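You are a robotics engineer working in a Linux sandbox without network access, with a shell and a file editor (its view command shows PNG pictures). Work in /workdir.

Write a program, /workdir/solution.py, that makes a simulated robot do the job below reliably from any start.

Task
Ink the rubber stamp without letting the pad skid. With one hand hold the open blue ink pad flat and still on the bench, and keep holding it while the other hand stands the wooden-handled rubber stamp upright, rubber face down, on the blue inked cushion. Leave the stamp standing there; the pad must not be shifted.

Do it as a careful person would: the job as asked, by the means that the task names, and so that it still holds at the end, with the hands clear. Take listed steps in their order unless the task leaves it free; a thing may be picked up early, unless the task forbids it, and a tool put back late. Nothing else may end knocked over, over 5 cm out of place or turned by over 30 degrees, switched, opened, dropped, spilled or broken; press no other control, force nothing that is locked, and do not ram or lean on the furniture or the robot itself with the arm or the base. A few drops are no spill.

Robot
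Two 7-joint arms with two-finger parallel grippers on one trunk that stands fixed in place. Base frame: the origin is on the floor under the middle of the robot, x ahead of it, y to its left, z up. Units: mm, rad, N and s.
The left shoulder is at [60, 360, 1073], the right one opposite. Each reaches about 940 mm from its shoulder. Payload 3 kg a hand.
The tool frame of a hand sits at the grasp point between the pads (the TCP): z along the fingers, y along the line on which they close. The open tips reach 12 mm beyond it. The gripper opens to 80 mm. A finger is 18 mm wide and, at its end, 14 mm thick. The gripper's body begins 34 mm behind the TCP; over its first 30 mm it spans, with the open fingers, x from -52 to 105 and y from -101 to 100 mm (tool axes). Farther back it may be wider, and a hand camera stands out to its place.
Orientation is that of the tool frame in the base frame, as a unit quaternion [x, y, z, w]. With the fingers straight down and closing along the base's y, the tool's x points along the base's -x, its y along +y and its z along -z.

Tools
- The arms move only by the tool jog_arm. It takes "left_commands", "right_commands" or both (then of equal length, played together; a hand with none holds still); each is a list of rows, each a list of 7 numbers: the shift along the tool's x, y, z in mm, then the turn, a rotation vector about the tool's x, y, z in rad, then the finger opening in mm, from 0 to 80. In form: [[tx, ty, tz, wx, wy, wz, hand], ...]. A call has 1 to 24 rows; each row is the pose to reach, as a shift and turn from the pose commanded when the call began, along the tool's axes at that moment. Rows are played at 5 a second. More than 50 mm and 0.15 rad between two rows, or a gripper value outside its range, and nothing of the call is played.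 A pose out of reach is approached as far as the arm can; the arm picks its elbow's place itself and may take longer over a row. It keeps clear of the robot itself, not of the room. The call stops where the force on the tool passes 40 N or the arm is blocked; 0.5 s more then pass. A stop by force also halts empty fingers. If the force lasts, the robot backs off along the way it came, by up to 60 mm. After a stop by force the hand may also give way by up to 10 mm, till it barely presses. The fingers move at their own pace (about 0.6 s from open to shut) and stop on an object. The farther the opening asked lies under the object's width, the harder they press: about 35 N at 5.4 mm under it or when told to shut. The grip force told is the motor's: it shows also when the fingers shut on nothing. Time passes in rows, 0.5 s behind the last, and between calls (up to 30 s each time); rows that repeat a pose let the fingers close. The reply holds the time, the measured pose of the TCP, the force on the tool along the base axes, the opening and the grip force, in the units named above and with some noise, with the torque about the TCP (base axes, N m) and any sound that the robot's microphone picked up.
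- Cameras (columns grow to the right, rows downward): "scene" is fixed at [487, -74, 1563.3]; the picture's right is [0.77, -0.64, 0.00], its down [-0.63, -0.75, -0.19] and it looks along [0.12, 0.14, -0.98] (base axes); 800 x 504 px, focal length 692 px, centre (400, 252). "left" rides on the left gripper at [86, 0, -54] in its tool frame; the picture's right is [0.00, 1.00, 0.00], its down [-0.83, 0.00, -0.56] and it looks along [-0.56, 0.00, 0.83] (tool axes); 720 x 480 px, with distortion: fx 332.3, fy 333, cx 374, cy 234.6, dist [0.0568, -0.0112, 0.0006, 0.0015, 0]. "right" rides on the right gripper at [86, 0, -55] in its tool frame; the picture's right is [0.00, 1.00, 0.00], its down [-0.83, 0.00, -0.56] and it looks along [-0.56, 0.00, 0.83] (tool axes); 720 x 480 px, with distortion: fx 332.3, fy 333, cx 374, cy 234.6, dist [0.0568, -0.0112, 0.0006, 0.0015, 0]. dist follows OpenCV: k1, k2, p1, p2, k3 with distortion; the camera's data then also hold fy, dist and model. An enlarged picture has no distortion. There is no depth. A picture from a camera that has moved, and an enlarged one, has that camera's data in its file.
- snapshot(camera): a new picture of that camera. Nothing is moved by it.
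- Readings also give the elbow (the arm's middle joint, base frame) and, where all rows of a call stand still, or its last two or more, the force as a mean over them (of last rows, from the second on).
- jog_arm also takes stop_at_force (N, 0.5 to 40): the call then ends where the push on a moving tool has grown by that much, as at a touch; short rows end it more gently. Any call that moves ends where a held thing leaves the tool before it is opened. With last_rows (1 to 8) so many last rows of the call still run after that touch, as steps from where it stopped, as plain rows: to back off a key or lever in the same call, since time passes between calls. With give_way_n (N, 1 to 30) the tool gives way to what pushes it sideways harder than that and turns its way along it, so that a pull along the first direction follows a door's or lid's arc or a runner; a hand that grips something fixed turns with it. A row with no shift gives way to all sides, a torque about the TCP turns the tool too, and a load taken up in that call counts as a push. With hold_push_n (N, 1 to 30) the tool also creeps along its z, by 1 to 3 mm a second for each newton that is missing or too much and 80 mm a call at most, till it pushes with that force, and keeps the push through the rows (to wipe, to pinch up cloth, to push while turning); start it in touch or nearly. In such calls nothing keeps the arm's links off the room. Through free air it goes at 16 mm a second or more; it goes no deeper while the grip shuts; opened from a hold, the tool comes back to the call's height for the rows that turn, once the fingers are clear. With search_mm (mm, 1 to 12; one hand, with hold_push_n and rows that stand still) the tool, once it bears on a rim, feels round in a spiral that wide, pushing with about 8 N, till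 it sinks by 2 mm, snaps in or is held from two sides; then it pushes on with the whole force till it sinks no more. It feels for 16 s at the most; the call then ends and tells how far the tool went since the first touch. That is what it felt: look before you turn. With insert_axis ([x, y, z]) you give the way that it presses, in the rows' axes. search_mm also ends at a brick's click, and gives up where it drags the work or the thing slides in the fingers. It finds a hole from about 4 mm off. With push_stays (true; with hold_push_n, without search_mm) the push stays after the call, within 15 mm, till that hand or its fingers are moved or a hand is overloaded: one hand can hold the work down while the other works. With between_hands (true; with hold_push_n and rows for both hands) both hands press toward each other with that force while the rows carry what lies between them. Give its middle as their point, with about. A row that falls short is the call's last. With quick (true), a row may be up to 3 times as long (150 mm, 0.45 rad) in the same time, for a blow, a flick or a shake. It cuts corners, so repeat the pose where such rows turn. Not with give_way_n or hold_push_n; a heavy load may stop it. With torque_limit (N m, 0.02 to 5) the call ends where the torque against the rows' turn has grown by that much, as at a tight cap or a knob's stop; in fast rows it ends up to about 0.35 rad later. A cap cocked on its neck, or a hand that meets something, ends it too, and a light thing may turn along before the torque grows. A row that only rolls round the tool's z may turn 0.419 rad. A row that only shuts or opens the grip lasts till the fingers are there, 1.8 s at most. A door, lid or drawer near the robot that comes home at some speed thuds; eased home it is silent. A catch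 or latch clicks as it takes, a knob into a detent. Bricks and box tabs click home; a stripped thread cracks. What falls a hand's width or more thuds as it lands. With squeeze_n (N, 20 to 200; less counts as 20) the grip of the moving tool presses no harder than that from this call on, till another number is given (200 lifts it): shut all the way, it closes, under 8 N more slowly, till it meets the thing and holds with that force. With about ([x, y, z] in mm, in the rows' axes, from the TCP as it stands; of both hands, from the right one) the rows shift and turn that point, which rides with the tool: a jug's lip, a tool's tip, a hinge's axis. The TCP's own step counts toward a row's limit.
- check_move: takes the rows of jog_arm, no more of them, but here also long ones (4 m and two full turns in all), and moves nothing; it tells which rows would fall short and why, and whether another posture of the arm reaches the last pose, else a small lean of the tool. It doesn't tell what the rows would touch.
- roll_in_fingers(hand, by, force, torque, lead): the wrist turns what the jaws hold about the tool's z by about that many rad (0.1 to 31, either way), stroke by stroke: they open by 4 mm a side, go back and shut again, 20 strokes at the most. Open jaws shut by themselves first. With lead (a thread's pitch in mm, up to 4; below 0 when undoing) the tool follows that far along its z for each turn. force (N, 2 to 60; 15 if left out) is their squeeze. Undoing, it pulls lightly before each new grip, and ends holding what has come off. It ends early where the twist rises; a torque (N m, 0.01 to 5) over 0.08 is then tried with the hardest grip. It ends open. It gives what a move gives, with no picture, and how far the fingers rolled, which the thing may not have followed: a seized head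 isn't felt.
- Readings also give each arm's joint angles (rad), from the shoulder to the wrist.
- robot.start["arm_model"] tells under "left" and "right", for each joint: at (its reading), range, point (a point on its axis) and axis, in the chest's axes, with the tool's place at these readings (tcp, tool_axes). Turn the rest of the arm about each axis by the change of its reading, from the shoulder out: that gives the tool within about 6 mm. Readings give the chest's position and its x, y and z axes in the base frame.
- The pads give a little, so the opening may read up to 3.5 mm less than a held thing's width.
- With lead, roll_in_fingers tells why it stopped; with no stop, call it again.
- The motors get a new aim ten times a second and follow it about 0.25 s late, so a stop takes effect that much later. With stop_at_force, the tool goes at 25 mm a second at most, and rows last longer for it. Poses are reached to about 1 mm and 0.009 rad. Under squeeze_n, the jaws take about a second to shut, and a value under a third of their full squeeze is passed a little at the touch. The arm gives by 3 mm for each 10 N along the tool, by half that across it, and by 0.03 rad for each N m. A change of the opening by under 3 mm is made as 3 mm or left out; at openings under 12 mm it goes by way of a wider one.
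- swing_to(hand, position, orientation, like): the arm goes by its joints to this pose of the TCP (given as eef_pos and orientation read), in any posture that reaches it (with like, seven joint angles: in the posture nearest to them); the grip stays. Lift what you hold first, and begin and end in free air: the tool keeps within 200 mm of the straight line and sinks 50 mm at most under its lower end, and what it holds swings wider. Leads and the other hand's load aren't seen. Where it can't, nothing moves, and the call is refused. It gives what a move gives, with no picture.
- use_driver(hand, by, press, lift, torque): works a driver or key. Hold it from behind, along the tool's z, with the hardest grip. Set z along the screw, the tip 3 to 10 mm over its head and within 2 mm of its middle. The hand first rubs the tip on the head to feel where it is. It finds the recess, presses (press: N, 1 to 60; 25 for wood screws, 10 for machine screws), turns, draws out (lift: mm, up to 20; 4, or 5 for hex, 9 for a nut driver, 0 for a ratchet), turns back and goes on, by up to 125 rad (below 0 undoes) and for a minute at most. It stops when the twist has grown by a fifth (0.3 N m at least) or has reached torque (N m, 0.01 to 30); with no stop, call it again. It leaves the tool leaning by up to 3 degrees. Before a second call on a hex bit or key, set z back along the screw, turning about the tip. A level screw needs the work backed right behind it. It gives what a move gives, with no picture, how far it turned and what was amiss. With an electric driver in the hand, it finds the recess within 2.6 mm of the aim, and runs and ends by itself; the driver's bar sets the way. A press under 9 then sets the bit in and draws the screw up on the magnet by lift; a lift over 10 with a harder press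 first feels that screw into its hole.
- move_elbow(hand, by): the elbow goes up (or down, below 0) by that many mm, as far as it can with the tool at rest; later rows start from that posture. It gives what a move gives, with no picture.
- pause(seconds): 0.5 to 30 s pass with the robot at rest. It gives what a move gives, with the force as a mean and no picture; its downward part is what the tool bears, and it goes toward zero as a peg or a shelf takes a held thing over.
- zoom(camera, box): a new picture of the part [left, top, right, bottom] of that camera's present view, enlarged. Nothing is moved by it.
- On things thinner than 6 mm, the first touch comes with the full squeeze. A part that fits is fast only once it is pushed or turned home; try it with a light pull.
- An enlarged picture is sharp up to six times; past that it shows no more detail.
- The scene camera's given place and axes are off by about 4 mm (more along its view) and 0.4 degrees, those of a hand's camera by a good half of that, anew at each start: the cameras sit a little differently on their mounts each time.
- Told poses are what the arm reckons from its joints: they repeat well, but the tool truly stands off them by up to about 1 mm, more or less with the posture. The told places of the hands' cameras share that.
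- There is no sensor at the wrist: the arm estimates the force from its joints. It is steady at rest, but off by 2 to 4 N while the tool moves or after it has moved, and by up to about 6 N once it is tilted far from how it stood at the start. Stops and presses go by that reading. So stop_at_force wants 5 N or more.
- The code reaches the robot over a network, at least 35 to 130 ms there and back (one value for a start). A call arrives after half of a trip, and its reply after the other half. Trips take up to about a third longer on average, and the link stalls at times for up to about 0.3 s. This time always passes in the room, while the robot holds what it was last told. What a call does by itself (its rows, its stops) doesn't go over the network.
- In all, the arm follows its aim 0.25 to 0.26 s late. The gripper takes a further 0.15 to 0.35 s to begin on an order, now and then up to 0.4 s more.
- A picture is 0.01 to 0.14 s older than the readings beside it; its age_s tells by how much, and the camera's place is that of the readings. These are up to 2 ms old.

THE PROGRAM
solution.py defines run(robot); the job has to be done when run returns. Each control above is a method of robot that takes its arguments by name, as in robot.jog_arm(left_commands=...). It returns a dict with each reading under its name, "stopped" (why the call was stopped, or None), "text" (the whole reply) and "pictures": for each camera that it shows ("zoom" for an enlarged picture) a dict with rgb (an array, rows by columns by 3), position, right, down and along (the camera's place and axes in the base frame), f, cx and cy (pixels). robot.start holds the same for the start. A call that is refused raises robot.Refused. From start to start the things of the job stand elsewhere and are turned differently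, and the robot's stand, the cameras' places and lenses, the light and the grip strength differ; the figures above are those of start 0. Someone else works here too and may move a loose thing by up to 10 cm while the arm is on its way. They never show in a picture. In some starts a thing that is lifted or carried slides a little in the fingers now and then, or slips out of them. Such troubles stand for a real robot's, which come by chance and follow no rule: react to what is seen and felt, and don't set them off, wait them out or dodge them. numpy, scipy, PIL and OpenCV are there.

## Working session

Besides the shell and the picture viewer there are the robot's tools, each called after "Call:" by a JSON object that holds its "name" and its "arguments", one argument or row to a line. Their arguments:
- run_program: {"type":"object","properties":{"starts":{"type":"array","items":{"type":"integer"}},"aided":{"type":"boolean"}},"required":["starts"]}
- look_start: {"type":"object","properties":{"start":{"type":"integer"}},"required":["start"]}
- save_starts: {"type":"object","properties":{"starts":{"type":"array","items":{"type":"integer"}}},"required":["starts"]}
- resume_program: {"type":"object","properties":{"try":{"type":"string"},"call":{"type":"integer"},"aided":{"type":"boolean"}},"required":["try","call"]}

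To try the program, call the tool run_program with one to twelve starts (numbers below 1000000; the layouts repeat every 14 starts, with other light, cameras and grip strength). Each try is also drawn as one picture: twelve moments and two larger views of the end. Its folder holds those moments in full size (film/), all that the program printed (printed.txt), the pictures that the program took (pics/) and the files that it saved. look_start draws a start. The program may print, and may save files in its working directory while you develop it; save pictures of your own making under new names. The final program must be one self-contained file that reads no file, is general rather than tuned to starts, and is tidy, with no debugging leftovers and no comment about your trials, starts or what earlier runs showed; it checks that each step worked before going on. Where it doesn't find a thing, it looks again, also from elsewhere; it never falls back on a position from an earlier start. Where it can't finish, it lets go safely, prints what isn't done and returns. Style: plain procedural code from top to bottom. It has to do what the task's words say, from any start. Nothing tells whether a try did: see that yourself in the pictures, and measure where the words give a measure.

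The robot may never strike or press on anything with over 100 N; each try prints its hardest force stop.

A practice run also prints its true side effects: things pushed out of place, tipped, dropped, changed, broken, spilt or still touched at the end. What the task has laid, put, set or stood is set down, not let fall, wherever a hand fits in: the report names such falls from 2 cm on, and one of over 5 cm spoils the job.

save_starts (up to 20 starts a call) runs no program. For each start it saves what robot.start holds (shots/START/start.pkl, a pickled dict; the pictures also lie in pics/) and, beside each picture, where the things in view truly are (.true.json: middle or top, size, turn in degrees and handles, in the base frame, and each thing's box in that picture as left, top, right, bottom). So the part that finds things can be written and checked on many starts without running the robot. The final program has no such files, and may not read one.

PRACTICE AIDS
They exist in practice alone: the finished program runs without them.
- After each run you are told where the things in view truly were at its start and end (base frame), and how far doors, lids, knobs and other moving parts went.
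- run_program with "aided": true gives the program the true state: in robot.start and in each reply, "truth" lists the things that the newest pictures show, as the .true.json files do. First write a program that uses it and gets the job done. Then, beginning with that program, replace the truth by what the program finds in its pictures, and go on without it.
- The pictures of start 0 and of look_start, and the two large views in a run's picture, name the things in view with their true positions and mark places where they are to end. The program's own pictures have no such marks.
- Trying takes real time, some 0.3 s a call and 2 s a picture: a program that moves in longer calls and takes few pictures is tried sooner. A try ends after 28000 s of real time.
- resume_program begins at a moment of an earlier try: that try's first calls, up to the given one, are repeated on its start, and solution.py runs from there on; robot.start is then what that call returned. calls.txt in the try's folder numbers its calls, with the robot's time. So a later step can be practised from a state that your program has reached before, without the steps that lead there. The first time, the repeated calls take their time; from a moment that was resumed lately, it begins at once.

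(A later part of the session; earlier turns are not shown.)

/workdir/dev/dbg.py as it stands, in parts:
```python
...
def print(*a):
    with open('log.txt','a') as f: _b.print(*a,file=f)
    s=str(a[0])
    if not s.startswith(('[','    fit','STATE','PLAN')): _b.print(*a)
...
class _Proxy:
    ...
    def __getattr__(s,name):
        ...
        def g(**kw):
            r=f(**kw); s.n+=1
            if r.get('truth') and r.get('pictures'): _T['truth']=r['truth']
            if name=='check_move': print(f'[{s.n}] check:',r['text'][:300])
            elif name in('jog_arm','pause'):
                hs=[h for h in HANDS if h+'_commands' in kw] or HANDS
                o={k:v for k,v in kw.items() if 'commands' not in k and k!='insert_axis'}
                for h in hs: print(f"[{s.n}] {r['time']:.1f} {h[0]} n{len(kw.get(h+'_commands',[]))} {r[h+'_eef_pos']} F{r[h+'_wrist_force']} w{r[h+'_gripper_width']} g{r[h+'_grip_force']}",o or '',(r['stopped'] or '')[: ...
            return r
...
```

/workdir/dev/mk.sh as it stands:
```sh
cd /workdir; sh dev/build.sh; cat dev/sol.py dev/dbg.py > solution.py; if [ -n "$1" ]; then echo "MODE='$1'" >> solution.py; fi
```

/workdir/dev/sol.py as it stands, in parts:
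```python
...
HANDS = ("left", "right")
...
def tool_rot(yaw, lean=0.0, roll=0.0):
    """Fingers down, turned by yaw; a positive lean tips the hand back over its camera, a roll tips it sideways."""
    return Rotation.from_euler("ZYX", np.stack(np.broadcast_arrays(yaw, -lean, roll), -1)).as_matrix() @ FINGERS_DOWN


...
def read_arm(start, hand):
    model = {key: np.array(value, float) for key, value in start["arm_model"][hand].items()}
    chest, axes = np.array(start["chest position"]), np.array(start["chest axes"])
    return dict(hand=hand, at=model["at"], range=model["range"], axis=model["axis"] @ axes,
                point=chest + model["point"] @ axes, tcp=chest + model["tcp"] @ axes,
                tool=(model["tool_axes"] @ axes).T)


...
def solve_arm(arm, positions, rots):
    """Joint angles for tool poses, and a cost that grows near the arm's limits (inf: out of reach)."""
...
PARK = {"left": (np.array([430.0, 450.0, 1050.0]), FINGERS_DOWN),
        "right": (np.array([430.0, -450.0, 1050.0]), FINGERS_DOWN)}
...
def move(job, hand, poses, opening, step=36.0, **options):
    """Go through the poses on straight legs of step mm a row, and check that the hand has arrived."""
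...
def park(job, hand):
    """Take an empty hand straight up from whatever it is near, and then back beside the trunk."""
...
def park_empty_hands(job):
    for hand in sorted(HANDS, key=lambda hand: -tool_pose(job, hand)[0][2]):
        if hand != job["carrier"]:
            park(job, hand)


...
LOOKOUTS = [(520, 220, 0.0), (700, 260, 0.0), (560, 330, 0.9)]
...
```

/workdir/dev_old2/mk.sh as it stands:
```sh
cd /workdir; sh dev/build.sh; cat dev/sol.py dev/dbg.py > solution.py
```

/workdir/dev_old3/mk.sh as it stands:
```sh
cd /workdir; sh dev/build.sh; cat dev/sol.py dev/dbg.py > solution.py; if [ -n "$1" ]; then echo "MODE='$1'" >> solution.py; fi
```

Call:
{"name": "run_program", "arguments": {
  "starts": [40,41,42,43,44,45,46,47],
  "aided": true
}}

```text
start 40: the program ran to its end; ended at 73 s after 25 calls; force stops 0; side effects: stamp tipped; picture: runs/013_start40/film.png
truly, at the start (base frame, mm): ink pad middle [792.0, -76.0, 728.0], turned 86.0 degrees; rubber stamp middle [619.0, 197.0, 759.0], turned 3.0 degrees; ink pad top [828.0, -78.0, 734.0], turned 86.0 degrees; marker pen middle [750.0, -260.0, 729.0], turned 0.0 degrees; jug base middle [628.0, -522.0, 960.0], turned 78.0 degrees; based vacuum jug middle [633.0, -498.0, 841.0], turned 78.0 degrees; jug lid middle [629.0, -519.0, 729.0], turned to 0.0 degrees (shut 0.0, open 70.0)
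truly, at the end (base frame, mm): ink pad middle [792.0, -76.0, 728.0], turned 86.0 degrees; rubber stamp middle [768.0, 45.0, 736.0], turned 52.0 degrees; ink pad top [828.0, -78.0, 734.0], turned 86.0 degrees; jug base middle [628.0, -522.0, 960.0], turned 78.0 degrees; based vacuum jug middle [633.0, -498.0, 841.0], turned 78.0 degrees; jug lid middle [629.0, -519.0, 729.0], turned to 0.0 degrees (shut 0.0, open 70.0); socket wrench middle [638.0, -688.0, 756.0], turned -136.0 degrees
truly, parts that move: jug lid turns from 0 (shut) to 70 (open) degrees: 0 at the start, 0 to 0 on the way, 0 at the end
Setback: test drop
Setback: the stamp isn't where it was
There is no way for both hands to work at the pad, as things lie.
Not done: the stamp has not been stood on the cushion of the held pad.

start 41: the program ran to its end; ended at 165 s after 71 calls; force stops 0; side effects: none; picture: runs/013_start41/film.png
truly, at the start (base frame, mm): ink pad middle [714.0, -38.0, 728.0], turned 34.0 degrees; rubber stamp middle [725.0, 104.0, 759.0], turned 11.0 degrees; ink pad top [735.0, -68.0, 734.0], turned 34.0 degrees; jug base middle [728.0, -522.0, 960.0], turned 78.0 degrees; marker pen middle [850.0, -260.0, 729.0], turned 0.0 degrees; based vacuum jug middle [733.0, -498.0, 841.0], turned 78.0 degrees
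truly, at the end (base frame, mm): ink pad middle [754.0, 14.0, 728.0], turned 71.0 degrees; rubber stamp middle [786.0, -5.0, 773.0], turned -110.0 degrees; ink pad top [788.0, 2.0, 734.0], turned 71.0 degrees; jug base middle [728.0, -522.0, 960.0], turned 78.0 degrees; based vacuum jug middle [733.0, -498.0, 841.0], turned 78.0 degrees; jug lid middle [729.0, -519.0, 729.0], turned to 0.0 degrees (shut 0.0, open 70.0)
truly, parts that move: jug lid turns from 0 (shut) to 70 (open) degrees: 0 at the start, 0 to 0 on the way, 0 at the end
Setback: test drop
Done: the stamp stands on the cushion.

start 42: the program ran to its end; ended at 106 s after 53 calls; force stops 0; side effects: none; picture: runs/013_start42/film.png
truly, at the start (base frame, mm): ink pad middle [605.0, 35.0, 728.0], turned 11.0 degrees; rubber stamp middle [762.0, 11.0, 759.0], turned 49.0 degrees; ink pad top [612.0, -1.0, 734.0], turned 11.0 degrees; marker pen middle [750.0, -260.0, 729.0], turned 0.0 degrees; based vacuum jug middle [633.0, -498.0, 841.0], turned 78.0 degrees; jug lid middle [629.0, -519.0, 729.0], turned to 0.0 degrees (shut 0.0, open 70.0)
truly, at the end (base frame, mm): ink pad middle [606.0, 34.0, 728.0], turned 12.0 degrees; rubber stamp middle [612.0, 4.0, 773.0], turned -170.0 degrees; ink pad top [613.0, -1.0, 734.0], turned 12.0 degrees; jug base middle [628.0, -522.0, 960.0], turned 78.0 degrees; based vacuum jug middle [633.0, -498.0, 841.0], turned 78.0 degrees; jug lid middle [629.0, -519.0, 729.0], turned to 0.0 degrees (shut 0.0, open 70.0); socket wrench middle [638.0, -688.0, 756.0], turned -136.0 degrees
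truly, parts that move: jug lid turns from 0 (shut) to 70 (open) degrees: 0 at the start, 0 to 0 on the way, 0 at the end
Setback: test drop
Done: the stamp stands on the cushion.

start 43: the program ran to its end; ended at 152 s after 69 calls; force stops 0; side effects: none; picture: runs/013_start43/film.png
truly, at the start (base frame, mm): ink pad middle [715.0, 26.0, 728.0], turned 88.0 degrees; rubber stamp middle [726.0, 158.0, 759.0], turned 64.0 degrees; ink pad top [751.0, 25.0, 734.0], turned 88.0 degrees; based vacuum jug middle [733.0, -498.0, 841.0], turned 78.0 degrees; marker pen middle [850.0, -260.0, 729.0], turned 0.0 degrees; jug lid middle [729.0, -519.0, 729.0], turned to 0.0 degrees (shut 0.0, open 70.0)
truly, at the end (base frame, mm): ink pad middle [716.0, 26.0, 728.0], turned 88.0 degrees; rubber stamp middle [752.0, 33.0, 773.0], turned 87.0 degrees; ink pad top [752.0, 25.0, 734.0], turned 88.0 degrees; jug base middle [728.0, -522.0, 960.0], turned 78.0 degrees; based vacuum jug middle [733.0, -498.0, 841.0], turned 78.0 degrees; jug lid middle [729.0, -519.0, 729.0], turned to 0.0 degrees (shut 0.0, open 70.0)
truly, parts that move: jug lid turns from 0 (shut) to 70 (open) degrees: 0 at the start, 0 to 0 on the way, 0 at the end
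Setback: test drop
Done: the stamp stands on the cushion.

start 44: the program ran to its end; ended at 162 s after 71 calls; force stops 0; side effects: none; picture: runs/013_start44/film.png
truly, at the start (base frame, mm): ink pad middle [790.0, -49.0, 728.0], turned -89.0 degrees; rubber stamp middle [706.0, 73.0, 759.0], turned -74.0 degrees; ink pad top [754.0, -49.0, 734.0], turned -89.0 degrees; marker pen middle [800.0, -310.0, 729.0], turned 0.0 degrees; based vacuum jug middle [683.0, -548.0, 841.0], turned 78.0 degrees; jug lid middle [679.0, -569.0, 729.0], turned to 0.0 degrees (shut 0.0, open 70.0)
truly, at the end (base frame, mm): ink pad middle [791.0, -49.0, 728.0], turned -89.0 degrees; rubber stamp middle [755.0, -39.0, 773.0], turned -89.0 degrees; ink pad top [755.0, -50.0, 734.0], turned -89.0 degrees; jug base middle [678.0, -572.0, 960.0], turned 78.0 degrees; based vacuum jug middle [683.0, -548.0, 841.0], turned 78.0 degrees; jug lid middle [679.0, -569.0, 729.0], turned to 0.0 degrees (shut 0.0, open 70.0)
truly, parts that move: jug lid turns from 0 (shut) to 70 (open) degrees: 0 at the start, 0 to 0 on the way, 0 at the end
Setback: test drop
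Done: the stamp stands on the cushion.

start 45: the program ran to its end; ended at 362 s after 168 calls; force stops 0; side effects: none; picture: runs/013_start45/film.png
truly, at the start (base frame, mm): ink pad middle [709.0, -118.0, 728.0], turned -64.0 degrees; rubber stamp middle [678.0, 46.0, 759.0], turned -131.0 degrees; ink pad top [676.0, -134.0, 734.0], turned -64.0 degrees; jug base middle [678.0, -572.0, 960.0], turned 78.0 degrees; based vacuum jug middle [683.0, -548.0, 841.0], turned 78.0 degrees; socket wrench middle [1000.0, 10.0, 756.0], turned -10.0 degrees; marker pen middle [800.0, -310.0, 729.0], turned 0.0 degrees; jug lid middle [679.0, -569.0, 729.0], turned to 0.0 degrees (shut 0.0, open 70.0)
truly, at the end (base frame, mm): ink pad middle [710.0, -119.0, 728.0], turned -64.0 degrees; rubber stamp middle [867.0, -180.0, 759.0], turned -90.0 degrees; ink pad top [678.0, -134.0, 734.0], turned -64.0 degrees; jug base middle [678.0, -572.0, 960.0], turned 78.0 degrees; based vacuum jug middle [683.0, -548.0, 841.0], turned 78.0 degrees; jug lid middle [679.0, -569.0, 729.0], turned to 0.0 degrees (shut 0.0, open 70.0)
truly, parts that move: jug lid turns from 0 (shut) to 70 (open) degrees: 0 at the start, 0 to 0 on the way, 0 at the end
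Setback: test drop
Setback: the pad or the stamp isn't to be seen
Setback: the pad or the stamp isn't to be seen
Setback: the stamp isn't where it was
Setback: the left hand didn't get where it should (stopped in row 4 (left hand): the arm was blocked (arm near the other arm); the commanded pose is now the measured one)
Setback: the right hand didn't get where it should (it fell short)
Not done: the stamp has not been stood on the cushion of the held pad.

start 46: the program ran to its end; ended at 116 s after 52 calls; force stops 0; side effects: none; picture: runs/013_start46/film.png
truly, at the start (base frame, mm): ink pad middle [710.0, -72.0, 728.0], turned -23.0 degrees; rubber stamp middle [647.0, 147.0, 759.0], turned 170.0 degrees; ink pad top [696.0, -105.0, 734.0], turned -23.0 degrees; jug base middle [628.0, -522.0, 960.0], turned 78.0 degrees; based vacuum jug middle [633.0, -498.0, 841.0], turned 78.0 degrees; marker pen middle [750.0, -260.0, 729.0], turned 0.0 degrees; jug lid middle [629.0, -519.0, 729.0], turned to 0.0 degrees (shut 0.0, open 70.0)
truly, at the end (base frame, mm): ink pad middle [711.0, -72.0, 728.0], turned -23.0 degrees; rubber stamp middle [697.0, -102.0, 773.0], turned 160.0 degrees; ink pad top [696.0, -105.0, 734.0], turned -23.0 degrees; jug base middle [628.0, -522.0, 960.0], turned 78.0 degrees; based vacuum jug middle [633.0, -498.0, 841.0], turned 78.0 degrees; jug lid middle [629.0, -519.0, 729.0], turned to 0.0 degrees (shut 0.0, open 70.0); socket wrench middle [638.0, -688.0, 756.0], turned -136.0 degrees
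truly, parts that move: jug lid turns from 0 (shut) to 70 (open) degrees: 0 at the start, 0 to 0 on the way, 0 at the end
Setback: test drop
Done: the stamp stands on the cushion.

start 47: the program ran to its end; ended at 58 s after 18 calls; force stops 0; side effects: stamp tipped; picture: runs/013_start47/film.png
truly, at the start (base frame, mm): ink pad middle [770.0, -71.0, 728.0], turned 113.0 degrees; rubber stamp middle [760.0, 218.0, 759.0], turned 158.0 degrees; ink pad top [803.0, -57.0, 734.0], turned 113.0 degrees; marker pen middle [800.0, -310.0, 729.0], turned 0.0 degrees; based vacuum jug middle [683.0, -548.0, 841.0], turned 78.0 degrees; jug lid middle [679.0, -569.0, 729.0], turned to 0.0 degrees (shut 0.0, open 70.0)
truly, at the end (base frame, mm): ink pad middle [770.0, -71.0, 728.0], turned 113.0 degrees; rubber stamp middle [845.0, 203.0, 736.0], turned 111.0 degrees; ink pad top [803.0, -57.0, 734.0], turned 113.0 degrees; jug base middle [678.0, -572.0, 960.0], turned 78.0 degrees; based vacuum jug middle [683.0, -548.0, 841.0], turned 78.0 degrees; jug lid middle [679.0, -569.0, 729.0], turned to 0.0 degrees (shut 0.0, open 70.0)
truly, parts that move: jug lid turns from 0 (shut) to 70 (open) degrees: 0 at the start, 0 to 0 on the way, 0 at the end
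Setback: the left hand didn't get where it should (it fell short)
There is no way for both hands to work at the pad, as things lie.
Not done: the stamp has not been stood on the cushion of the held pad.
```

```bash
cd /workdir; for s in 40 47 45; do echo "=== $s"; grep -v "blue" runs/013_start$s/log.txt | cut -c1-200 | head -150; done
```

```text
=== 40
[1] check: every row is in reach
STATE pad [825. -79. 714.] 86 stamp [616. 198. 714.] tilt 0 carrier None
PLAN right cost 92 pick [ 47.  20. -20.] set [131.  20. -20.] hold [-19.  24.   0.] [34. 91. 18.] goal [ 0.  0. 14.] aside [  -0. -120.    0.] bench 713.6
[2] 15.6 l n6 [429.6, 450.3, 1050.8] F[0.4, -1.3, -1.1] w79.9 g0.0    
[3] 19.3 r n15 [593.7, 198.4, 832.4] F[0.2, 0.7, 0.6] w79.9 g0.1    
    fit03 right wood [614.8 195.  719.9] yaw 1 tilt 0.0 c 0.96 moved [-1.6 -2.8  6.4] err [-4.2 -2.  -0.1] yaw -2 true tilt 0
[5] 22.4 r n6 [613.5, 194.4, 780.0] F[-0.3, 1.6, -1.9] w79.9 g0.0 {'stop_at_force': 9}   
    fit04 right wood [615.  195.2 719.8] yaw 3 tilt 0.0 c 0.90 moved [ 0.2  0.2 -0.1] err [-4.  -1.8 -0.2] yaw 0 true tilt 0
[7] 23.8 r n2 [612.8, 195.2, 780.7] F[-0.8, 0.7, -0.4] w79.9 g0.0 {'stop_at_force': 9}   
[8] 25.6 r n3 [612.8, 195.4, 781.1] F[-0.4, -0.1, 0.6] w29.5 g44.1    
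[9] 27.1 r n4 [613.1, 195.0, 810.6] F[0.4, 2.2, -0.9] w29.5 g43.9    
[10] 32.5 r n24 [697.1, 40.6, 810.8] F[2.6, -0.6, -2.0] w29.5 g44.0    
[11] 33.6 r n2 [696.5, 39.7, 785.0] F[2.5, -1.6, 0.9] w29.5 g43.8    
[12] 35.6 r n3 [696.7, 40.1, 785.6] F[3.0, -0.9, 1.1] w79.9 g0.1    
Setback: test drop
[13] 37.5 r n6 [697.0, 39.5, 910.4] F[1.8, -0.8, -0.3] w79.9 g0.1    
[14] 41.7 r n18 [430.1, -449.5, 1050.4] F[1.6, 1.9, -0.7] w79.9 g0.0    
STATE pad [822. -77. 720.] 86 stamp [655.  59. 736.] tilt 90 carrier None
PLAN restand right cost 81 pick [141.  22.   0.] set [150. -68.   0.] at [750.  60. 720.]
[18] 64.0 r n24 [702.3, 20.8, 862.3] F[1.6, 2.4, 0.1] w79.9 g0.0    
[19] 65.0 r n2 [714.4, 10.7, 797.9] F[1.8, 1.4, 0.7] w79.9 g0.1    
    fit08 right wood [664.3  85.6 722.4] yaw 35 tilt 90.0 c 0.36 moved [  9.   26.9 -13.5] err [-53.5  12.5 -13.6] yaw -18 true tilt 89
Setback: the stamp isn't where it was
[21] 67.2 r n6 [714.8, 10.9, 923.4] F[2.9, 1.3, 1.7] w79.9 g0.1    
[22] 72.7 r n24 [429.6, -449.5, 1049.6] F[-1.0, 1.8, 1.2] w79.9 g0.0    
STATE pad [822. -77. 720.] 87 stamp [736.  73. 736.] tilt 90 carrier None
PLAN none
There is no way for both hands to work at the pad, as things lie.
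Not done: the stamp has not been stood on the cushion of the held pad.
=== 47
[1] check: every row is in reach
STATE pad [807. -64. 716.] 113 stamp [765. 212. 716.] tilt 0 carrier None
PLAN left cost 71 pick [-22.  30.   0.] set [-67.  30.   0.] hold [53. 24.  0.] [-35.  90.  18.] goal [10.  0. 14.] aside [  0. 120.   0.] bench 716.0
[2] 11.9 r n8 [429.7, -449.9, 1049.6] F[2.0, -0.3, 0.6] w79.9 g0.2    
[3] 14.5 l n10 [742.3, 220.5, 833.6] F[1.4, -2.1, -1.5] w79.9 g0.1    
    fit04 left wood [759.1 218.5 718. ] yaw -22 tilt 0.0 c 0.88 moved [-5.5  6.4  2. ] err [-0.9  0.5 -2. ] yaw 0 true tilt 0
[5] 17.7 l n6 [758.0, 219.9, 778.3] F[1.8, -1.3, 0.1] w79.9 g0.0 {'stop_at_force': 9}   
    fit05 left wood [759.3 219.1 717.1] yaw -22 tilt 0.0 c 0.87 moved [ 0.1  0.6 -0.9] err [-0.7  1.1 -2.9] yaw 0 true tilt 0
[7] 18.9 l n1 [757.9, 219.8, 778.3] F[1.2, -2.0, -1.9] w79.9 g0.0 {'stop_at_force': 9}   
[8] 20.7 l n3 [757.8, 219.5, 778.4] F[1.0, -1.6, -1.4] w30.2 g41.9    
[9] 22.1 l n4 [757.6, 219.9, 807.7] F[1.4, -1.4, -2.9] w30.2 g42.0    
[10] 30.3 l n23 [768.1, 186.7, 808.6] F[2.1, -0.6, -2.1] w30.2 g41.9    
Setback: the left hand didn't get where it should (it fell short)
STATE pad [808. -64. 717.] 113 stamp [814. 200. 740.] tilt 51 carrier left
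PLAN none
There is no way for both hands to work at the pad, as things lie.
[14] 48.0 l n14 [767.9, 185.9, 804.9] F[2.6, -0.7, -2.9] w30.2 g42.3 {'stop_at_force': 5}   
[15] 49.6 l n3 [768.2, 186.1, 805.1] F[2.2, -1.5, -2.1] w56.2 g0.0    
[16] 51.4 l n6 [768.8, 185.9, 930.2] F[0.7, -1.6, -2.7] w56.2 g0.1    
[17] 57.0 l n24 [454.9, 429.6, 1040.2] F[3.3, -1.4, -0.4] w79.9 g0.0    
[18] 58.0 l n2 [430.1, 449.7, 1050.1] F[2.4, -1.0, -0.8] w79.9 g0.0    
Not done: the stamp has not been stood on the cushion of the held pad.
=== 45
[1] check: every row is in reach
STATE pad [ 675. -129.  716.] -64 stamp [683.  47. 716.] tilt 0 carrier None
PLAN right cost 62 pick [20. 30.  0.] set [86. 30.  0.] hold [-94.  24.   0.] [-37.  88.  18.] goal [ 0.  0. 14.] aside [  60. -104.    0.] bench 715.5
[2] 17.6 l n12 [429.5, 450.8, 1049.7] F[1.4, -1.5, -0.8] w80.1 g0.0    
[3] 20.9 r n14 [660.4, 39.7, 834.1] F[0.1, -0.3, -0.5] w80.1 g0.0    
    fit03 right wood [680.8  45.5 719.8] yaw 49 tilt 0.0 c 0.96 moved [-2.  -1.9  4.2] err [ 2.8 -0.5 -0.2] yaw -0 true tilt 0
[5] 24.0 r n6 [678.7, 44.8, 779.3] F[-0.4, -0.6, -1.0] w80.1 g0.0 {'stop_at_force': 9}   
    fit04 right wood [675.6  43.8 723.3] yaw 49 tilt 0.0 c 0.80 moved [-5.2 -1.6  3.5] err [-2.4 -2.2  3.3] yaw 0 true tilt 0
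[7] 25.0 r n1 [674.4, 43.1, 784.4] F[-0.6, -0.3, -2.4] w80.1 g0.0 {'stop_at_force': 9}   
[8] 26.8 r n3 [674.5, 43.0, 784.3] F[-0.3, -0.4, -1.7] w30.0 g40.0    
[9] 28.1 r n4 [674.4, 43.1, 813.8] F[0.3, 0.1, -3.4] w30.0 g40.0    
[10] 33.9 r n23 [711.5, -127.3, 790.0] F[-0.7, 1.1, 3.3] w30.0 g40.7    
[11] 35.8 r n3 [711.2, -127.3, 789.2] F[0.3, 0.8, 1.7] w80.1 g0.1    
Setback: test drop
[12] 37.6 r n6 [711.7, -127.6, 913.8] F[-1.7, 1.0, 0.7] w80.1 g0.1    
[13] 40.7 r n13 [430.8, -450.5, 1051.2] F[-1.1, 0.3, -0.3] w80.1 g0.3    
[17] 45.9 l n7 [519.8, 221.0, 1050.2] F[0.4, -0.5, 0.2] w80.1 g0.1    
[18] 47.9 r n7 [520.7, -220.1, 1049.5] F[-0.6, -1.8, -0.4] w80.1 g0.1    
[21] 55.2 l n6 [699.8, 259.0, 1049.9] F[-1.9, 0.5, -1.3] w80.1 g0.1    
[22] 56.9 r n6 [700.1, -260.9, 1051.1] F[-0.8, 0.2, 0.9] w80.1 g0.1    
[25] 66.1 l n8 [560.3, 330.2, 1049.5] F[-0.1, -0.9, -0.8] w80.1 g0.0    
[26] 68.3 r n8 [559.3, -330.0, 1050.3] F[0.1, -0.8, 0.0] w80.1 g0.0    
[29] 78.1 l n8 [429.7, 449.4, 1049.3] F[0.2, -0.5, 0.0] w80.1 g0.0    
[30] 80.2 r n8 [429.7, -450.1, 1049.4] F[0.1, 0.2, -0.9] w80.1 g0.0    
Setback: the pad or the stamp isn't to be seen
[34] 85.3 l n7 [519.9, 221.4, 1050.3] F[0.8, 0.1, -1.4] w80.1 g0.1    
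[35] 87.2 r n7 [519.8, -220.4, 1049.2] F[-1.0, -0.7, -0.8] w80.1 g0.1    
[38] 93.9 l n6 [700.1, 258.6, 1050.5] F[-0.7, 0.3, -1.1] w80.1 g0.0    
[39] 95.7 r n6 [700.2, -259.4, 1051.1] F[-0.2, -0.2, -0.7] w80.1 g0.1    
[42] 104.0 l n8 [560.3, 330.3, 1049.3] F[-0.2, -1.3, 1.3] w80.1 g0.1    
[43] 106.1 r n8 [560.2, -330.1, 1050.1] F[0.4, 0.9, 0.1] w80.1 g0.1    
[46] 115.6 r n8 [430.2, -450.3, 1051.0] F[-0.4, -0.4, 0.5] w80.1 g0.0    
[47] 118.7 l n8 [429.9, 450.8, 1048.1] F[0.6, 0.0, 1.7] w80.1 g0.0    
Setback: the pad or the stamp isn't to be seen
[51] 122.9 l n7 [519.9, 219.2, 1049.8] F[1.0, 1.7, 0.0] w80.1 g0.0    
[52] 124.9 r n7 [520.2, -220.0, 1050.0] F[-0.4, -0.5, 0.1] w80.1 g0.0    
[55] check: every row is in reach
STATE pad [ 674. -129.  723.] -64 stamp [ 681. -108.  739.] tilt 90 carrier None
PLAN restand right cost 111 pick [160.  21.  -4.] set [135. -68. -20.] at [720.  60. 723.]
[56] 143.5 l n7 [430.8, 451.0, 1050.2] F[-0.7, -0.4, 0.9] w80.1 g0.1    
[57] 148.9 r n24 [706.9, -136.3, 892.4] F[0.1, 0.1, 0.7] w80.1 g0.1    
[58] 150.8 r n6 [753.2, -130.4, 801.9] F[-1.5, -0.8, -0.1] w80.1 g0.1    
    fit49 right wood [ 682.4 -105.8  749.6] yaw 75 tilt 90.0 c 0.76 moved [ 0.9  2.  10.3] err [ 7.1 -2.7  4.6] yaw 2 true tilt 104
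[60] 153.7 r n6 [739.9, -120.4, 753.8] F[-1.9, -1.4, 5.0] w80.1 g0.0 {'stop_at_force': 9}   
    fit50 right wood [ 697.6 -106.7  752. ] yaw 71 tilt 90.0 c 0.77 moved [15.2 -0.9  2.4] err [21.5 -6.3  7. ] yaw -2 true tilt 104
Setback: the stamp isn't where it was
[62] 155.7 r n6 [739.5, -121.4, 877.1] F[-1.3, 0.5, 1.0] w80.1 g0.1    
[63] 161.2 r n24 [464.4, -413.3, 1030.9] F[0.6, -1.6, -0.3] w80.1 g0.1    
[64] 162.3 r n3 [429.9, -449.8, 1050.0] F[-0.9, -1.2, -0.3] w80.1 g0.1    
[68] 166.4 l n7 [520.3, 219.5, 1049.2] F[-0.8, -0.7, -0.8] w80.1 g0.1    
[69] 168.4 r n7 [521.5, -219.9, 1051.1] F[0.2, -1.0, -0.3] w80.1 g0.1    
[72] check: every row is in reach
STATE pad [ 674. -129.  723.] -64 stamp [ 679. -104.  739.] tilt 90 carrier None
PLAN restand right cost 108 pick [165.  22.   0.] set [150. -68.   0.] at [720.  60. 723.]
[73] 185.5 l n7 [428.7, 450.1, 1049.5] F[0.1, -1.0, -0.4] w80.1 g0.1    
[74] 190.8 r n24 [706.0, -134.9, 892.8] F[-1.8, 0.1, 1.1] w80.1 g0.1    
[75] 192.8 r n6 [752.4, -124.0, 802.0] F[-1.5, 0.5, 0.8] w80.1 g0.1    
    fit57 right wood [ 682.7 -104.6  749.4] yaw 75 tilt 90.0 c 0.70 moved [ 3.2 -0.5 10.1] err [ 7.4 -1.5  4.4] yaw 2 true tilt 104
[77] 195.7 r n6 [739.8, -119.7, 752.1] F[-0.9, 0.4, 0.6] w80.1 g0.1 {'stop_at_force': 9}   
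    fit58 right wood [ 680.5 -102.3  752.2] yaw 76 tilt 90.0 c 0.72 moved [-2.2  2.3  2.8] err [5.3 1.2 7.2] yaw 3 true tilt 104
[79] 196.8 r n1 [739.4, -117.4, 755.6] F[-1.2, -0.5, 0.0] w80.1 g0.0 {'stop_at_force': 9}   
[80] 198.6 r n3 [738.4, -117.1, 755.2] F[-0.8, 0.0, 0.9] w27.7 g39.9    
[81] 200.1 r n5 [738.4, -116.6, 803.0] F[-0.7, -0.1, 0.4] w27.4 g39.7    
[82] 204.4 r n19 [716.8, 61.8, 813.1] F[2.4, -0.3, -3.2] w27.4 g40.1    
    fit59 right wood [719.8  62.3 758.8] yaw 65 tilt 6.2 c 0.99 moved [0.1 2.  5.5] err [-2.9  3.6 11.6] yaw -0 true tilt 14
[84] 205.7 r n2 [713.4, 63.1, 807.5] F[1.6, -0.3, -1.8] w27.4 g40.4    
    fit60 right wood [720.1  59.2 752.7] yaw 60 tilt 1.1 c 0.99 moved [-0.4 -0.2 -1. ] err [-4.2  4.4 10.7] yaw -0 true tilt 9
[86] 208.4 r n14 [713.1, 63.5, 787.0] F[2.1, -0.7, -0.9] w27.4 g39.9 {'stop_at_force': 5} stopped in row 9 (right hand): the force on the tool changed by as much as   
[87] 209.5 r n14 [713.0, 63.7, 786.8] F[2.7, -1.0, -0.6] w27.2 g40.3 {'stop_at_force': 5} stopped in row 3 (right hand): the force on the tool changed by as much as   
[88] 211.1 r n3 [713.0, 63.8, 786.8] F[2.6, -1.0, -1.1] w56.0 g0.1    
[89] 212.8 r n6 [713.2, 63.9, 911.4] F[2.7, 0.0, -2.3] w56.0 g0.0    
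[90] 218.9 r n24 [507.5, -308.7, 1013.5] F[-0.3, -1.1, 1.4] w80.1 g0.1    
[91] 221.4 r n9 [429.9, -450.3, 1050.0] F[0.2, 1.1, -0.2] w80.1 g0.1    
[95] check: every row is in reach
STATE pad [ 674. -129.  723.] -64 stamp [717.  63. 723.] tilt 0 carrier None
PLAN left cost 61 pick [-89.  38.   0.] set [-34.  38.   0.] hold [131.  24.  -0.] [38. 73. 18.] goal [-10.   0.  14.] aside [ 85. 147.   0.] bench 723.3
[96] 237.1 l n22 [716.1, 91.3, 837.0] F[1.3, -2.8, 0.0] w80.1 g0.2    
    fit63 left wood [721.   56.7 717.5] yaw 62 tilt 0.0 c 0.94 moved [ 3.6 -6.  -5.8] err [ 1.  -1.3 -2.5] yaw 1 true tilt 0
[98] 240.6 l n7 [721.4, 59.3, 777.7] F[1.7, -1.9, -0.6] w80.1 g0.1 {'stop_at_force': 9}   
    fit64 left wood [720.6  56.7 716.1] yaw 62 tilt 0.0 c 0.87 moved [-0.4  0.1 -1.4] err [ 0.6 -1.3 -3.9] yaw 1 true tilt 0
[100] 241.5 l n1 [720.4, 58.9, 776.5] F[0.6, -0.9, -0.3] w80.1 g0.1 {'stop_at_force': 9}   
[101] 243.3 l n3 [720.4, 59.0, 776.4] F[0.2, -1.0, -0.3] w29.7 g40.2    
[102] 244.6 l n4 [720.5, 58.7, 806.2] F[1.7, -0.9, -2.1] w29.4 g40.0    
[103] 246.8 l n8 [752.6, 28.9, 806.5] F[0.2, -0.8, -1.1] w29.4 g40.0    
[104] 252.7 r n23 [755.9, -131.9, 858.3] F[-0.1, 1.2, 1.0] w80.1 g0.0    
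[106] 254.2 r n3 [757.6, -130.6, 779.5] F[-1.2, 0.9, 0.9] w80.1 g0.1    
[108] 256.6 r n3 [757.5, -130.4, 779.6] F[-1.3, 1.0, 1.0] w0.0 g31.3    
[109] 257.8 r n3 [753.6, -128.3, 754.9] F[-0.3, -0.2, 1.1] w0.0 g30.7    
[110] 260.2 r n14 [754.0, -128.3, 739.5] F[-0.8, 0.2, 2.1] w0.0 g31.0 {'stop_at_force': 5} stopped in row 9 (right hand): the force on the tool changed by as much as   
[111] 261.5 r n14 [753.6, -127.7, 739.1] F[-0.9, 0.2, 1.5] w0.0 g30.9 {'stop_at_force': 5} stopped in row 4 (right hand): the force on the tool changed by as much as   
[112] 263.6 r n8 [754.3, -127.7, 739.1] F[-0.1, 1.4, 7.7] w0.0 g31.0 {'hold_push_n': 8, 'push_stays': True}   
    fit67 left wood [756.4  27.  745.5] yaw 116 tilt 1.4 c 0.92 moved [ 1.7 -0.4 -0.7] err [ 2.6 -0.6 -4.5] yaw 1 true tilt 1
[117] 267.6 l n11 [662.1, -118.0, 806.3] F[1.1, -2.1, -2.3] w29.4 g40.2   | other F[-0.1, 1.4, 7.4] press 8 
    fit68 left wood [ 664.7 -118.6  746.7] yaw 118 tilt 1.5 c 0.93 moved [-1.5  0.6  1.4] err [ 0.7  0.6 -3.3] yaw 2 true tilt 1
[120] 268.9 l n1 [671.4, -125.1, 805.9] F[0.8, -0.1, -2.1] w29.4 g39.9   | other F[-0.1, 1.6, 7.9] press 8 
[121] 271.5 l n14 [671.8, -124.8, 790.4] F[0.9, -1.7, 0.3] w29.4 g40.1 {'stop_at_force': 5} stopped in row 10 (left hand): the force on the tool changed by as much as  | other F[-0.7, 1.0, 7.9] press 
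[122] 273.0 l n3 [671.7, -124.8, 790.6] F[0.8, -1.8, 0.4] w55.4 g0.0   | other F[-0.7, 1.0, 7.9] press 8 
[123] 274.2 l n16 [658.1, -116.4, 812.3] F[0.7, -1.6, -2.9] w55.4 g0.1  stopped in row 4 (left hand): the arm was blocked (arm near the other arm); | other F[-2.2, 1.3, 9.2] press 8 
[124] 275.9 r n6 [753.4, -128.6, 860.0] F[-0.3, 0.0, -0.5] w0.0 g31.1    
[125] 281.3 r n23 [431.0, -451.1, 1049.7] F[-0.2, -0.5, -0.5] w79.8 g0.0    
Setback: the left hand didn't get where it should (stopped in row 4 (left hand): the arm was blocked (arm near the other arm); the commanded pose is now the measured one)
[126] 283.2 l n6 [657.9, -115.8, 935.9] F[0.6, -2.8, -0.9] w55.4 g0.0    
[127] 288.2 l n18 [429.8, 450.0, 1048.4] F[-0.7, -2.0, -1.0] w79.5 g0.1    
[131] check: every row is in reach
STATE pad [ 675. -129.  716.] -64 stamp [ 696. -104.  716.] tilt 0 carrier None
PLAN right cost 60 pick [55. 20.  0.] set [56. 20.  0.] hold [-94.  24.   0.] [-37.  88.  18.] goal [ 0.  0. 14.] aside [  60. -104.    0.] bench 716.1
[132] 303.0 r n15 [687.7, -118.3, 836.6] F[-0.6, 0.0, -0.1] w79.8 g0.1    
    fit72 right wood [ 679.1 -110.7  726.9] yaw 117 tilt 0.0 c 0.66 moved [-16.9  -6.9  10.9] err [ 7.1 15.3 -7.1] yaw 1 true tilt 0
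[134] 305.9 r n6 [678.3, -112.4, 787.7] F[0.7, 0.4, -0.3] w79.8 g0.1 {'stop_at_force': 9}   
    fit73 right wood [ 674.7 -121.9  733.8] yaw 116 tilt 0.0 c 0.89 moved [ -4.4 -11.2   6.9] err [ 2.7  4.1 -0.2] yaw -0 true tilt 0
[136] 307.2 r n2 [674.3, -121.9, 795.4] F[0.9, 0.2, -0.9] w79.8 g0.1 {'stop_at_force': 9}   
[137] 309.0 r n3 [674.3, -121.8, 795.3] F[1.0, 0.3, -0.9] w30.0 g40.1    
[138] 310.3 r n4 [674.0, -122.6, 824.9] F[0.7, 0.4, -1.6] w30.0 g40.5    
[139] 312.1 r n6 [735.1, -234.0, 806.7] F[0.4, 0.7, -0.5] w30.0 g40.0    
[140] 316.9 l n18 [739.9, -55.5, 857.9] F[-0.1, -0.8, 0.8] w79.5 g0.0    
[142] 318.3 l n3 [741.9, -61.6, 779.5] F[1.9, 0.6, -0.8] w79.5 g0.0    
[144] 320.5 l n3 [741.8, -61.4, 778.9] F[1.3, -0.3, -1.2] w0.0 g30.8    
[145] 321.5 l n2 [739.9, -64.8, 755.6] F[1.5, -1.1, 0.2] w0.0 g31.5    
[146] 323.9 l n14 [740.3, -64.6, 739.0] F[-1.1, -0.2, -0.5] w0.0 g31.0 {'stop_at_force': 5} stopped in row 9 (left hand): the force on the tool changed by as much as w  
[147] 325.2 l n14 [740.1, -64.7, 739.0] F[-0.9, -1.4, -0.2] w0.0 g31.3 {'stop_at_force': 5} stopped in row 4 (left hand): the force on the tool changed by as much as w  
[148] 327.3 l n8 [741.1, -65.2, 738.6] F[-1.7, -1.1, 7.8] w0.0 g31.1 {'hold_push_n': 8, 'push_stays': True}   
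    fit76 right wood [ 735.5 -233.7  745.8] yaw 117 tilt 0.9 c 0.90 moved [0.3 0.3 0.2] err [ 2.2  3.7 -0.2] yaw 0 true tilt 0
[151] 330.8 r n8 [697.2, -164.5, 807.4] F[1.0, 0.1, -2.0] w30.0 g40.6   | other F[-0.9, -1.6, 7.5] press 8 
[152] 332.7 r n6 [734.1, -232.6, 806.5] F[-0.1, -0.4, 0.0] w30.0 g40.5   | other F[-0.7, -1.6, 7.4] press 8 
[153] 334.4 l n6 [739.7, -65.0, 857.6] F[-0.1, -2.4, -3.1] w0.0 g30.8    
[154] 338.6 l n18 [429.1, 449.6, 1049.3] F[-0.4, -1.0, -0.6] w80.1 g0.0    
Setback: the right hand didn't get where it should (it fell short)
[158] check: right hand would fall short: row 21 (row 21: the arm would meet the other arm; short by 41.0 mm and 0.0 rad; another posture of the arm reaches the last pose)
[159] check: right hand would fall short: row 21 (row 21: the arm would meet the other arm; short by 35.0 mm and 0.0 rad; another posture of the arm reaches the last pose)
[160] check: right hand would fall short: row 20, 21 (row 20: the arm would meet the other arm; short by 10.0 mm and 0.0 rad; another posture of the arm reaches the last pose)
STATE pad [ 680. -127.  716.] -64 stamp [ 735. -232.  715.] tilt 2 carrier right
PLAN restand right cost 22 pick [57. 22. -0.] set [30. 20.  0.] at [ 870. -180.  716.]
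[161] 351.0 r n8 [870.4, -179.3, 806.5] F[-0.1, 0.0, -1.3] w30.0 g39.7    
    fit80 right wood [ 871.  -179.1  744.9] yaw 90 tilt 1.9 c 0.89 moved [ 1.3  0.6 -0.3] err [ 2.8  2.3 -1.1] yaw -0 true tilt 1
[163] 352.0 r n1 [871.3, -179.4, 808.4] F[0.4, -0.8, -0.7] w30.0 g40.2    
    fit81 right wood [ 869.8 -180.3  746.8] yaw 89 tilt 0.2 c 0.90 moved [-0.6 -0.2 -0. ] err [ 1.7  1.6 -0.2] yaw -1 true tilt 3
[165] 355.1 r n14 [872.1, -179.0, 781.6] F[0.6, -0.5, 0.1] w30.0 g40.5 {'stop_at_force': 5} stopped in row 12 (right hand): the force on the tool changed by as much as  
[166] 356.9 r n3 [871.6, -179.0, 781.6] F[0.7, 0.5, -0.8] w56.0 g0.0    
[167] 358.6 r n6 [871.8, -178.5, 905.8] F[0.4, 0.6, -1.5] w56.0 g0.1    
[168] 362.1 r n15 [431.9, -450.9, 1053.4] F[0.2, 0.1, -0.2] w80.1 g0.1    
Not done: the stamp has not been stood on the cushion of the held pad.
```

View /workdir/runs/013_start45/film.png

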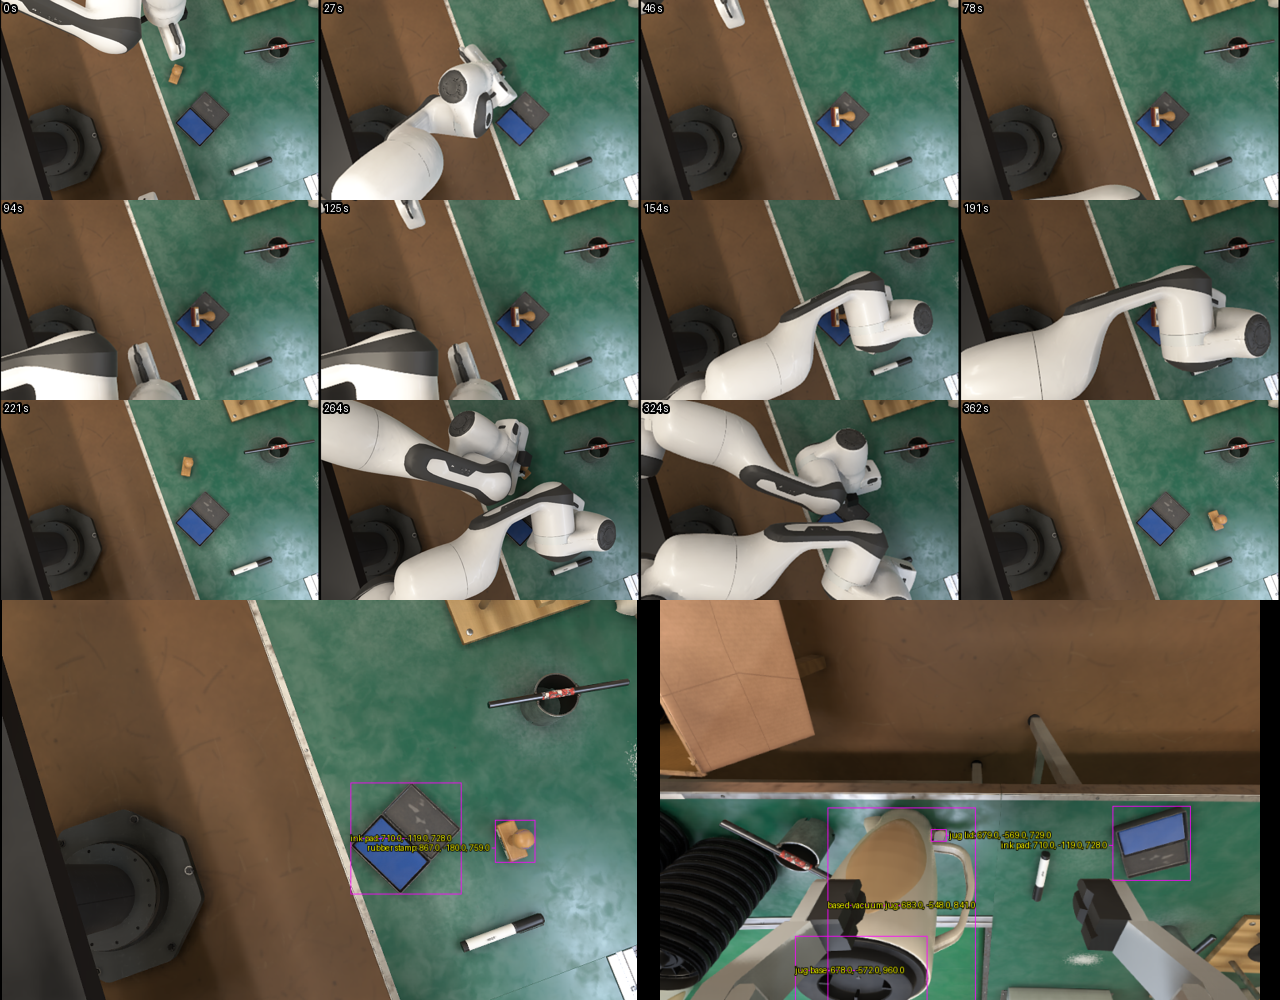

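```bash
cd /workdir; cat > solution.py <<'E'
def run(robot):
    s=robot.start
    for h in ('left','right'): print(h,s[h+'_eef_pos'],s[h+'_orientation'],s[h+'_joint angles'],s[h+'_elbow'])
    print(s['text'])
    robot.snapshot(camera='scene')
E
ls runs/013_start45/film; ls runs/013_start45/pics | grep png | tail -32 | tr '\n' ' '
```

```text
00_0s.png
01_27s.png
02_46s.png
03_78s.png
04_94s.png
05_125s.png
06_154s.png
07_191s.png
08_221s.png
09_264s.png
10_324s.png
11_362s.png
089_right.png 096_right.png 098_right.png 104_right.png 106_right.png 114_scene.png 115_left.png 116_right.png 120_left.png 122_left.png 129_right.png 131_right.png 137_left.png 138_left.png 139_right.png 140_scene.png 142_left.png 143_left.png 153_scene.png 154_left.png 155_right.png 158_right.png 161_right.png 167_left.png 169_left.png 176_right.png 177_right.png 182_scene.png 183_left.png 184_right.png 189_right.png 191_right.png 
```

Call:
{"name": "resume_program", "arguments": {
  "try": "013_start45",
  "call": 151
}}

```text
start 45: the program ran to its end; ended at 331 s after 1 calls; force stops 0; side effects: stamp is still touched; ink pad is still touched; picture: runs/014_start45/film.png
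truly, at the start (base frame, mm): ink pad middle [709.0, -118.0, 728.0], turned -64.0 degrees; rubber stamp middle [678.0, 46.0, 759.0], turned -131.0 degrees; ink pad top [676.0, -134.0, 734.0], turned -64.0 degrees; jug base middle [678.0, -572.0, 960.0], turned 78.0 degrees; based vacuum jug middle [683.0, -548.0, 841.0], turned 78.0 degrees; socket wrench middle [1000.0, 10.0, 756.0], turned -10.0 degrees; marker pen middle [800.0, -310.0, 729.0], turned 0.0 degrees; jug lid middle [679.0, -569.0, 729.0], turned to 0.0 degrees (shut 0.0, open 70.0)
truly, at the end (base frame, mm): ink pad middle [711.0, -119.0, 728.0], turned -64.0 degrees; rubber stamp middle [696.0, -168.0, 785.0], turned -63.0 degrees; ink pad top [678.0, -135.0, 734.0], turned -64.0 degrees; marker pen middle [800.0, -310.0, 729.0], turned 0.0 degrees; socket wrench middle [1000.0, 10.0, 756.0], turned -10.0 degrees
truly, parts that move: jug lid turns from 0 (shut) to 70 (open) degrees: 0 at the start, 0 to 0 on the way, 0 at the end
left [741.2, -65.2, 738.8] [0.713, 0.669, -0.152, 0.143] [0.557, 1.276, -0.103, 0.932, 0.653, 0.843, -1.52] [340.9, 195.1, 1085.8]
right [697.2, -164.5, 807.4] [-0.463, 0.87, 0.081, 0.151] [-2.548, -0.705, 2.831, 1.859, 0.948, 0.489, -1.424] [293.2, -232.8, 1262.9]
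time: 330.8
left_eef_pos: [741.2, -65.2, 738.8]
left_orientation: [0.713, 0.669, -0.152, 0.143]
left_wrist_force: [-0.9, -1.6, 7.5]
left_still pressing with: 8
left_wrist_torque: [0.32, -0.03, 0.03]
left_gripper_width: 0.0
left_grip_force: 31.4
left_joint angles: [0.557, 1.276, -0.103, 0.932, 0.653, 0.843, -1.52]
left_elbow: [340.9, 195.1, 1085.8]
right_eef_pos: [697.2, -164.5, 807.4]
right_orientation: [-0.463, 0.87, 0.081, 0.151]
right_wrist_force: [1.0, 0.1, -2.0]
right_wrist_torque: [-0.12, -0.1, 0.27]
right_gripper_width: 30.0
right_grip_force: 39.8
right_joint angles: [-2.548, -0.705, 2.831, 1.859, 0.948, 0.489, -1.424]
right_elbow: [293.2, -232.8, 1262.9]
right hand out of reach, approached as far as the arm can: row 6 (row 6: the arm would meet the other arm; short by 7.0 mm and 0.0 rad)
right joints allow a turn about the tool's z of: [0.0, -2.094]
chest position: [-0.2, 0.1, 1073.1]
chest axes: [[1.0, 0.0, 0.0002], [0.0, 1.0, 0.0], [-0.0002, 0.0, 1.0]]
stops so far: 1
```

```bash
cd /workdir; python3 - <<'E'
p='dev/dbg.py'; s=open(p).read()
s=s.replace('''g{r[h+'_grip_force']}",o or \'\'''','''g{r[h+'_grip_force']} q{np.round(r[h+'_joint angles'],1).tolist()}".replace(', ',' '),o or \'\'''')
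s=s.replace("elif name in('jog_arm','pause'):\n                hs=[h for h in HANDS if h+'_commands' in kw] or HANDS","elif name in('jog_arm','pause','swing_to','move_elbow'):\n                hs=[h for h in HANDS if h+'_commands' in kw or kw.get('hand')==h] or HANDS")
s=s.replace("if 'commands' not in k and k!='insert_axis'}","if 'commands' not in k and k not in('insert_axis','position','orientation','like')}")
open(p,'w').write(s)
E
grep -n "q{" dev/dbg.py | cut -c1-120; sh dev/mk.sh; cat >> solution.py <<'E'
def run(robot):
    robot=_Proxy(robot)
    arms = {hand: read_arm(robot.start, hand) for hand in HANDS}
    job = dict(robot=robot, now=robot.start, arms=arms, bench=720., carrier=None, restands=0)
    for h in HANDS: print('[0]',h,robot.start[h+'_joint angles'],solve_arm(arms[h], *(part[None] for part in PARK[h]))[0].round(2), arms[h]['range'].round(2).tolist())
    park_empty_hands(job)
    for k in range(2):
        move(job,'right',[(np.array([700.,-50,900]),tool_rot(0.9,0.5))],80); park(job,'right')
        for x, y, yaw in LOOKOUTS:
            for hand, side in zip(HANDS, (1, -1)):
                move(job, hand, [(np.array([x, side * y, PARK[hand][0][2]]), tool_rot(side * yaw))], 80)
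        park_empty_hands(job)
    for k in range(2):
        move(job,'right',[(np.array([720.,-100,890]),tool_rot(2.8,0.38))],80); park(job,'right')
    move(job,'right',[(np.array([700.,-50,900]),tool_rot(0.9,0.5))],80); park(job,'right')
    for h in HANDS:
        r=robot.swing_to(hand=h,position=PARK[h][0].tolist(),orientation=Rotation.from_matrix(PARK[h][1]).as_quat().tolist(),like=solve_arm(arms[h], *(part[None] for part in PARK[h]))[0][0].tolist())
        job['now']=r; print(r['text'][-600:])
    move(job,'right',[(np.array([700.,-50,900]),tool_rot(0.9,0.5))],80); park(job,'right')
E
```

```text
25:                for h in hs: print(f"[{s.n}] {r['time']:.1f} {h[0]} n{len(kw.get(h+'_commands',[]))} {r[h+'_eef_pos']
```

Call:
{"name": "run_program", "arguments": {
  "starts": [45],
  "aided": true
}}

```text
start 45: the program ran to its end; ended at 102 s after 36 calls; force stops 0; side effects: none; picture: runs/015_start45/film.png
truly, at the start (base frame, mm): ink pad middle [709.0, -118.0, 728.0], turned -64.0 degrees; rubber stamp middle [678.0, 46.0, 759.0], turned -131.0 degrees; ink pad top [676.0, -134.0, 734.0], turned -64.0 degrees; jug base middle [678.0, -572.0, 960.0], turned 78.0 degrees; based vacuum jug middle [683.0, -548.0, 841.0], turned 78.0 degrees; socket wrench middle [1000.0, 10.0, 756.0], turned -10.0 degrees; marker pen middle [800.0, -310.0, 729.0], turned 0.0 degrees; jug lid middle [679.0, -569.0, 729.0], turned to 0.0 degrees (shut 0.0, open 70.0)
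truly, at the end (base frame, mm): ink pad middle [709.0, -118.0, 728.0], turned -64.0 degrees; rubber stamp middle [678.0, 46.0, 759.0], turned -131.0 degrees; ink pad top [676.0, -134.0, 734.0], turned -64.0 degrees; jug base middle [678.0, -572.0, 960.0], turned 78.0 degrees; based vacuum jug middle [683.0, -548.0, 841.0], turned 78.0 degrees; jug lid middle [679.0, -569.0, 729.0], turned to 0.0 degrees (shut 0.0, open 70.0)
truly, parts that move: jug lid turns from 0 (shut) to 70 (open) degrees: 0 at the start, 0 to 0 on the way, 0 at the end
9, -0.06, -0.01]
left_gripper_width: 80.1
left_grip_force: 0.0
left_joint angles: [-0.234, -0.497, -0.003, 2.627, -0.005, 1.007, -0.236]
left_elbow: [-16.0, 341.9, 1389.9]
right_eef_pos: [429.6, -449.5, 1050.2]
right_orientation: [-0.001, 1.0, 0.001, 0.001]
right_wrist_force: [-1.5, 0.6, 0.4]
right_wrist_torque: [-0.07, -0.21, 0.12]
right_gripper_width: 80.1
right_grip_force: 0.1
right_joint angles: [0.157, -0.531, -0.377, 2.618, -0.216, 1.031, -0.063]
right_elbow: [-28.0, -404.9, 1383.7]
chest position: [-0.1, 0.1, 1073.1]
chest axes: [[1.0, 0.0, 0.0001], [0.0, 1.0, 0.0], [-0.0001, 0.0, 1.0]]
rque: [0.14, -0.11, 0.02]
left_gripper_width: 80.1
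left_grip_force: 0.1
left_joint angles: [-0.234, -0.497, -0.003, 2.627, -0.005, 1.007, -0.236]
left_elbow: [-16.0, 341.9, 1389.9]
right_eef_pos: [430.5, -449.7, 1050.8]
right_orientation: [-0.001, 1.0, 0.002, 0.001]
right_wrist_force: [-0.9, -0.1, 0.2]
right_wrist_torque: [-0.11, -0.26, 0.13]
right_gripper_width: 80.1
right_grip_force: 0.0
right_joint angles: [-0.244, -0.492, 0.005, 2.62, 0.007, 1.014, -0.244]
right_elbow: [-14.1, -340.8, 1389.8]
chest position: [0.1, 0.1, 1073.1]
chest axes: [[1.0, 0.0, 0.0], [0.0, 1.0, 0.0], [0.0, 0.0, 1.0]]
```

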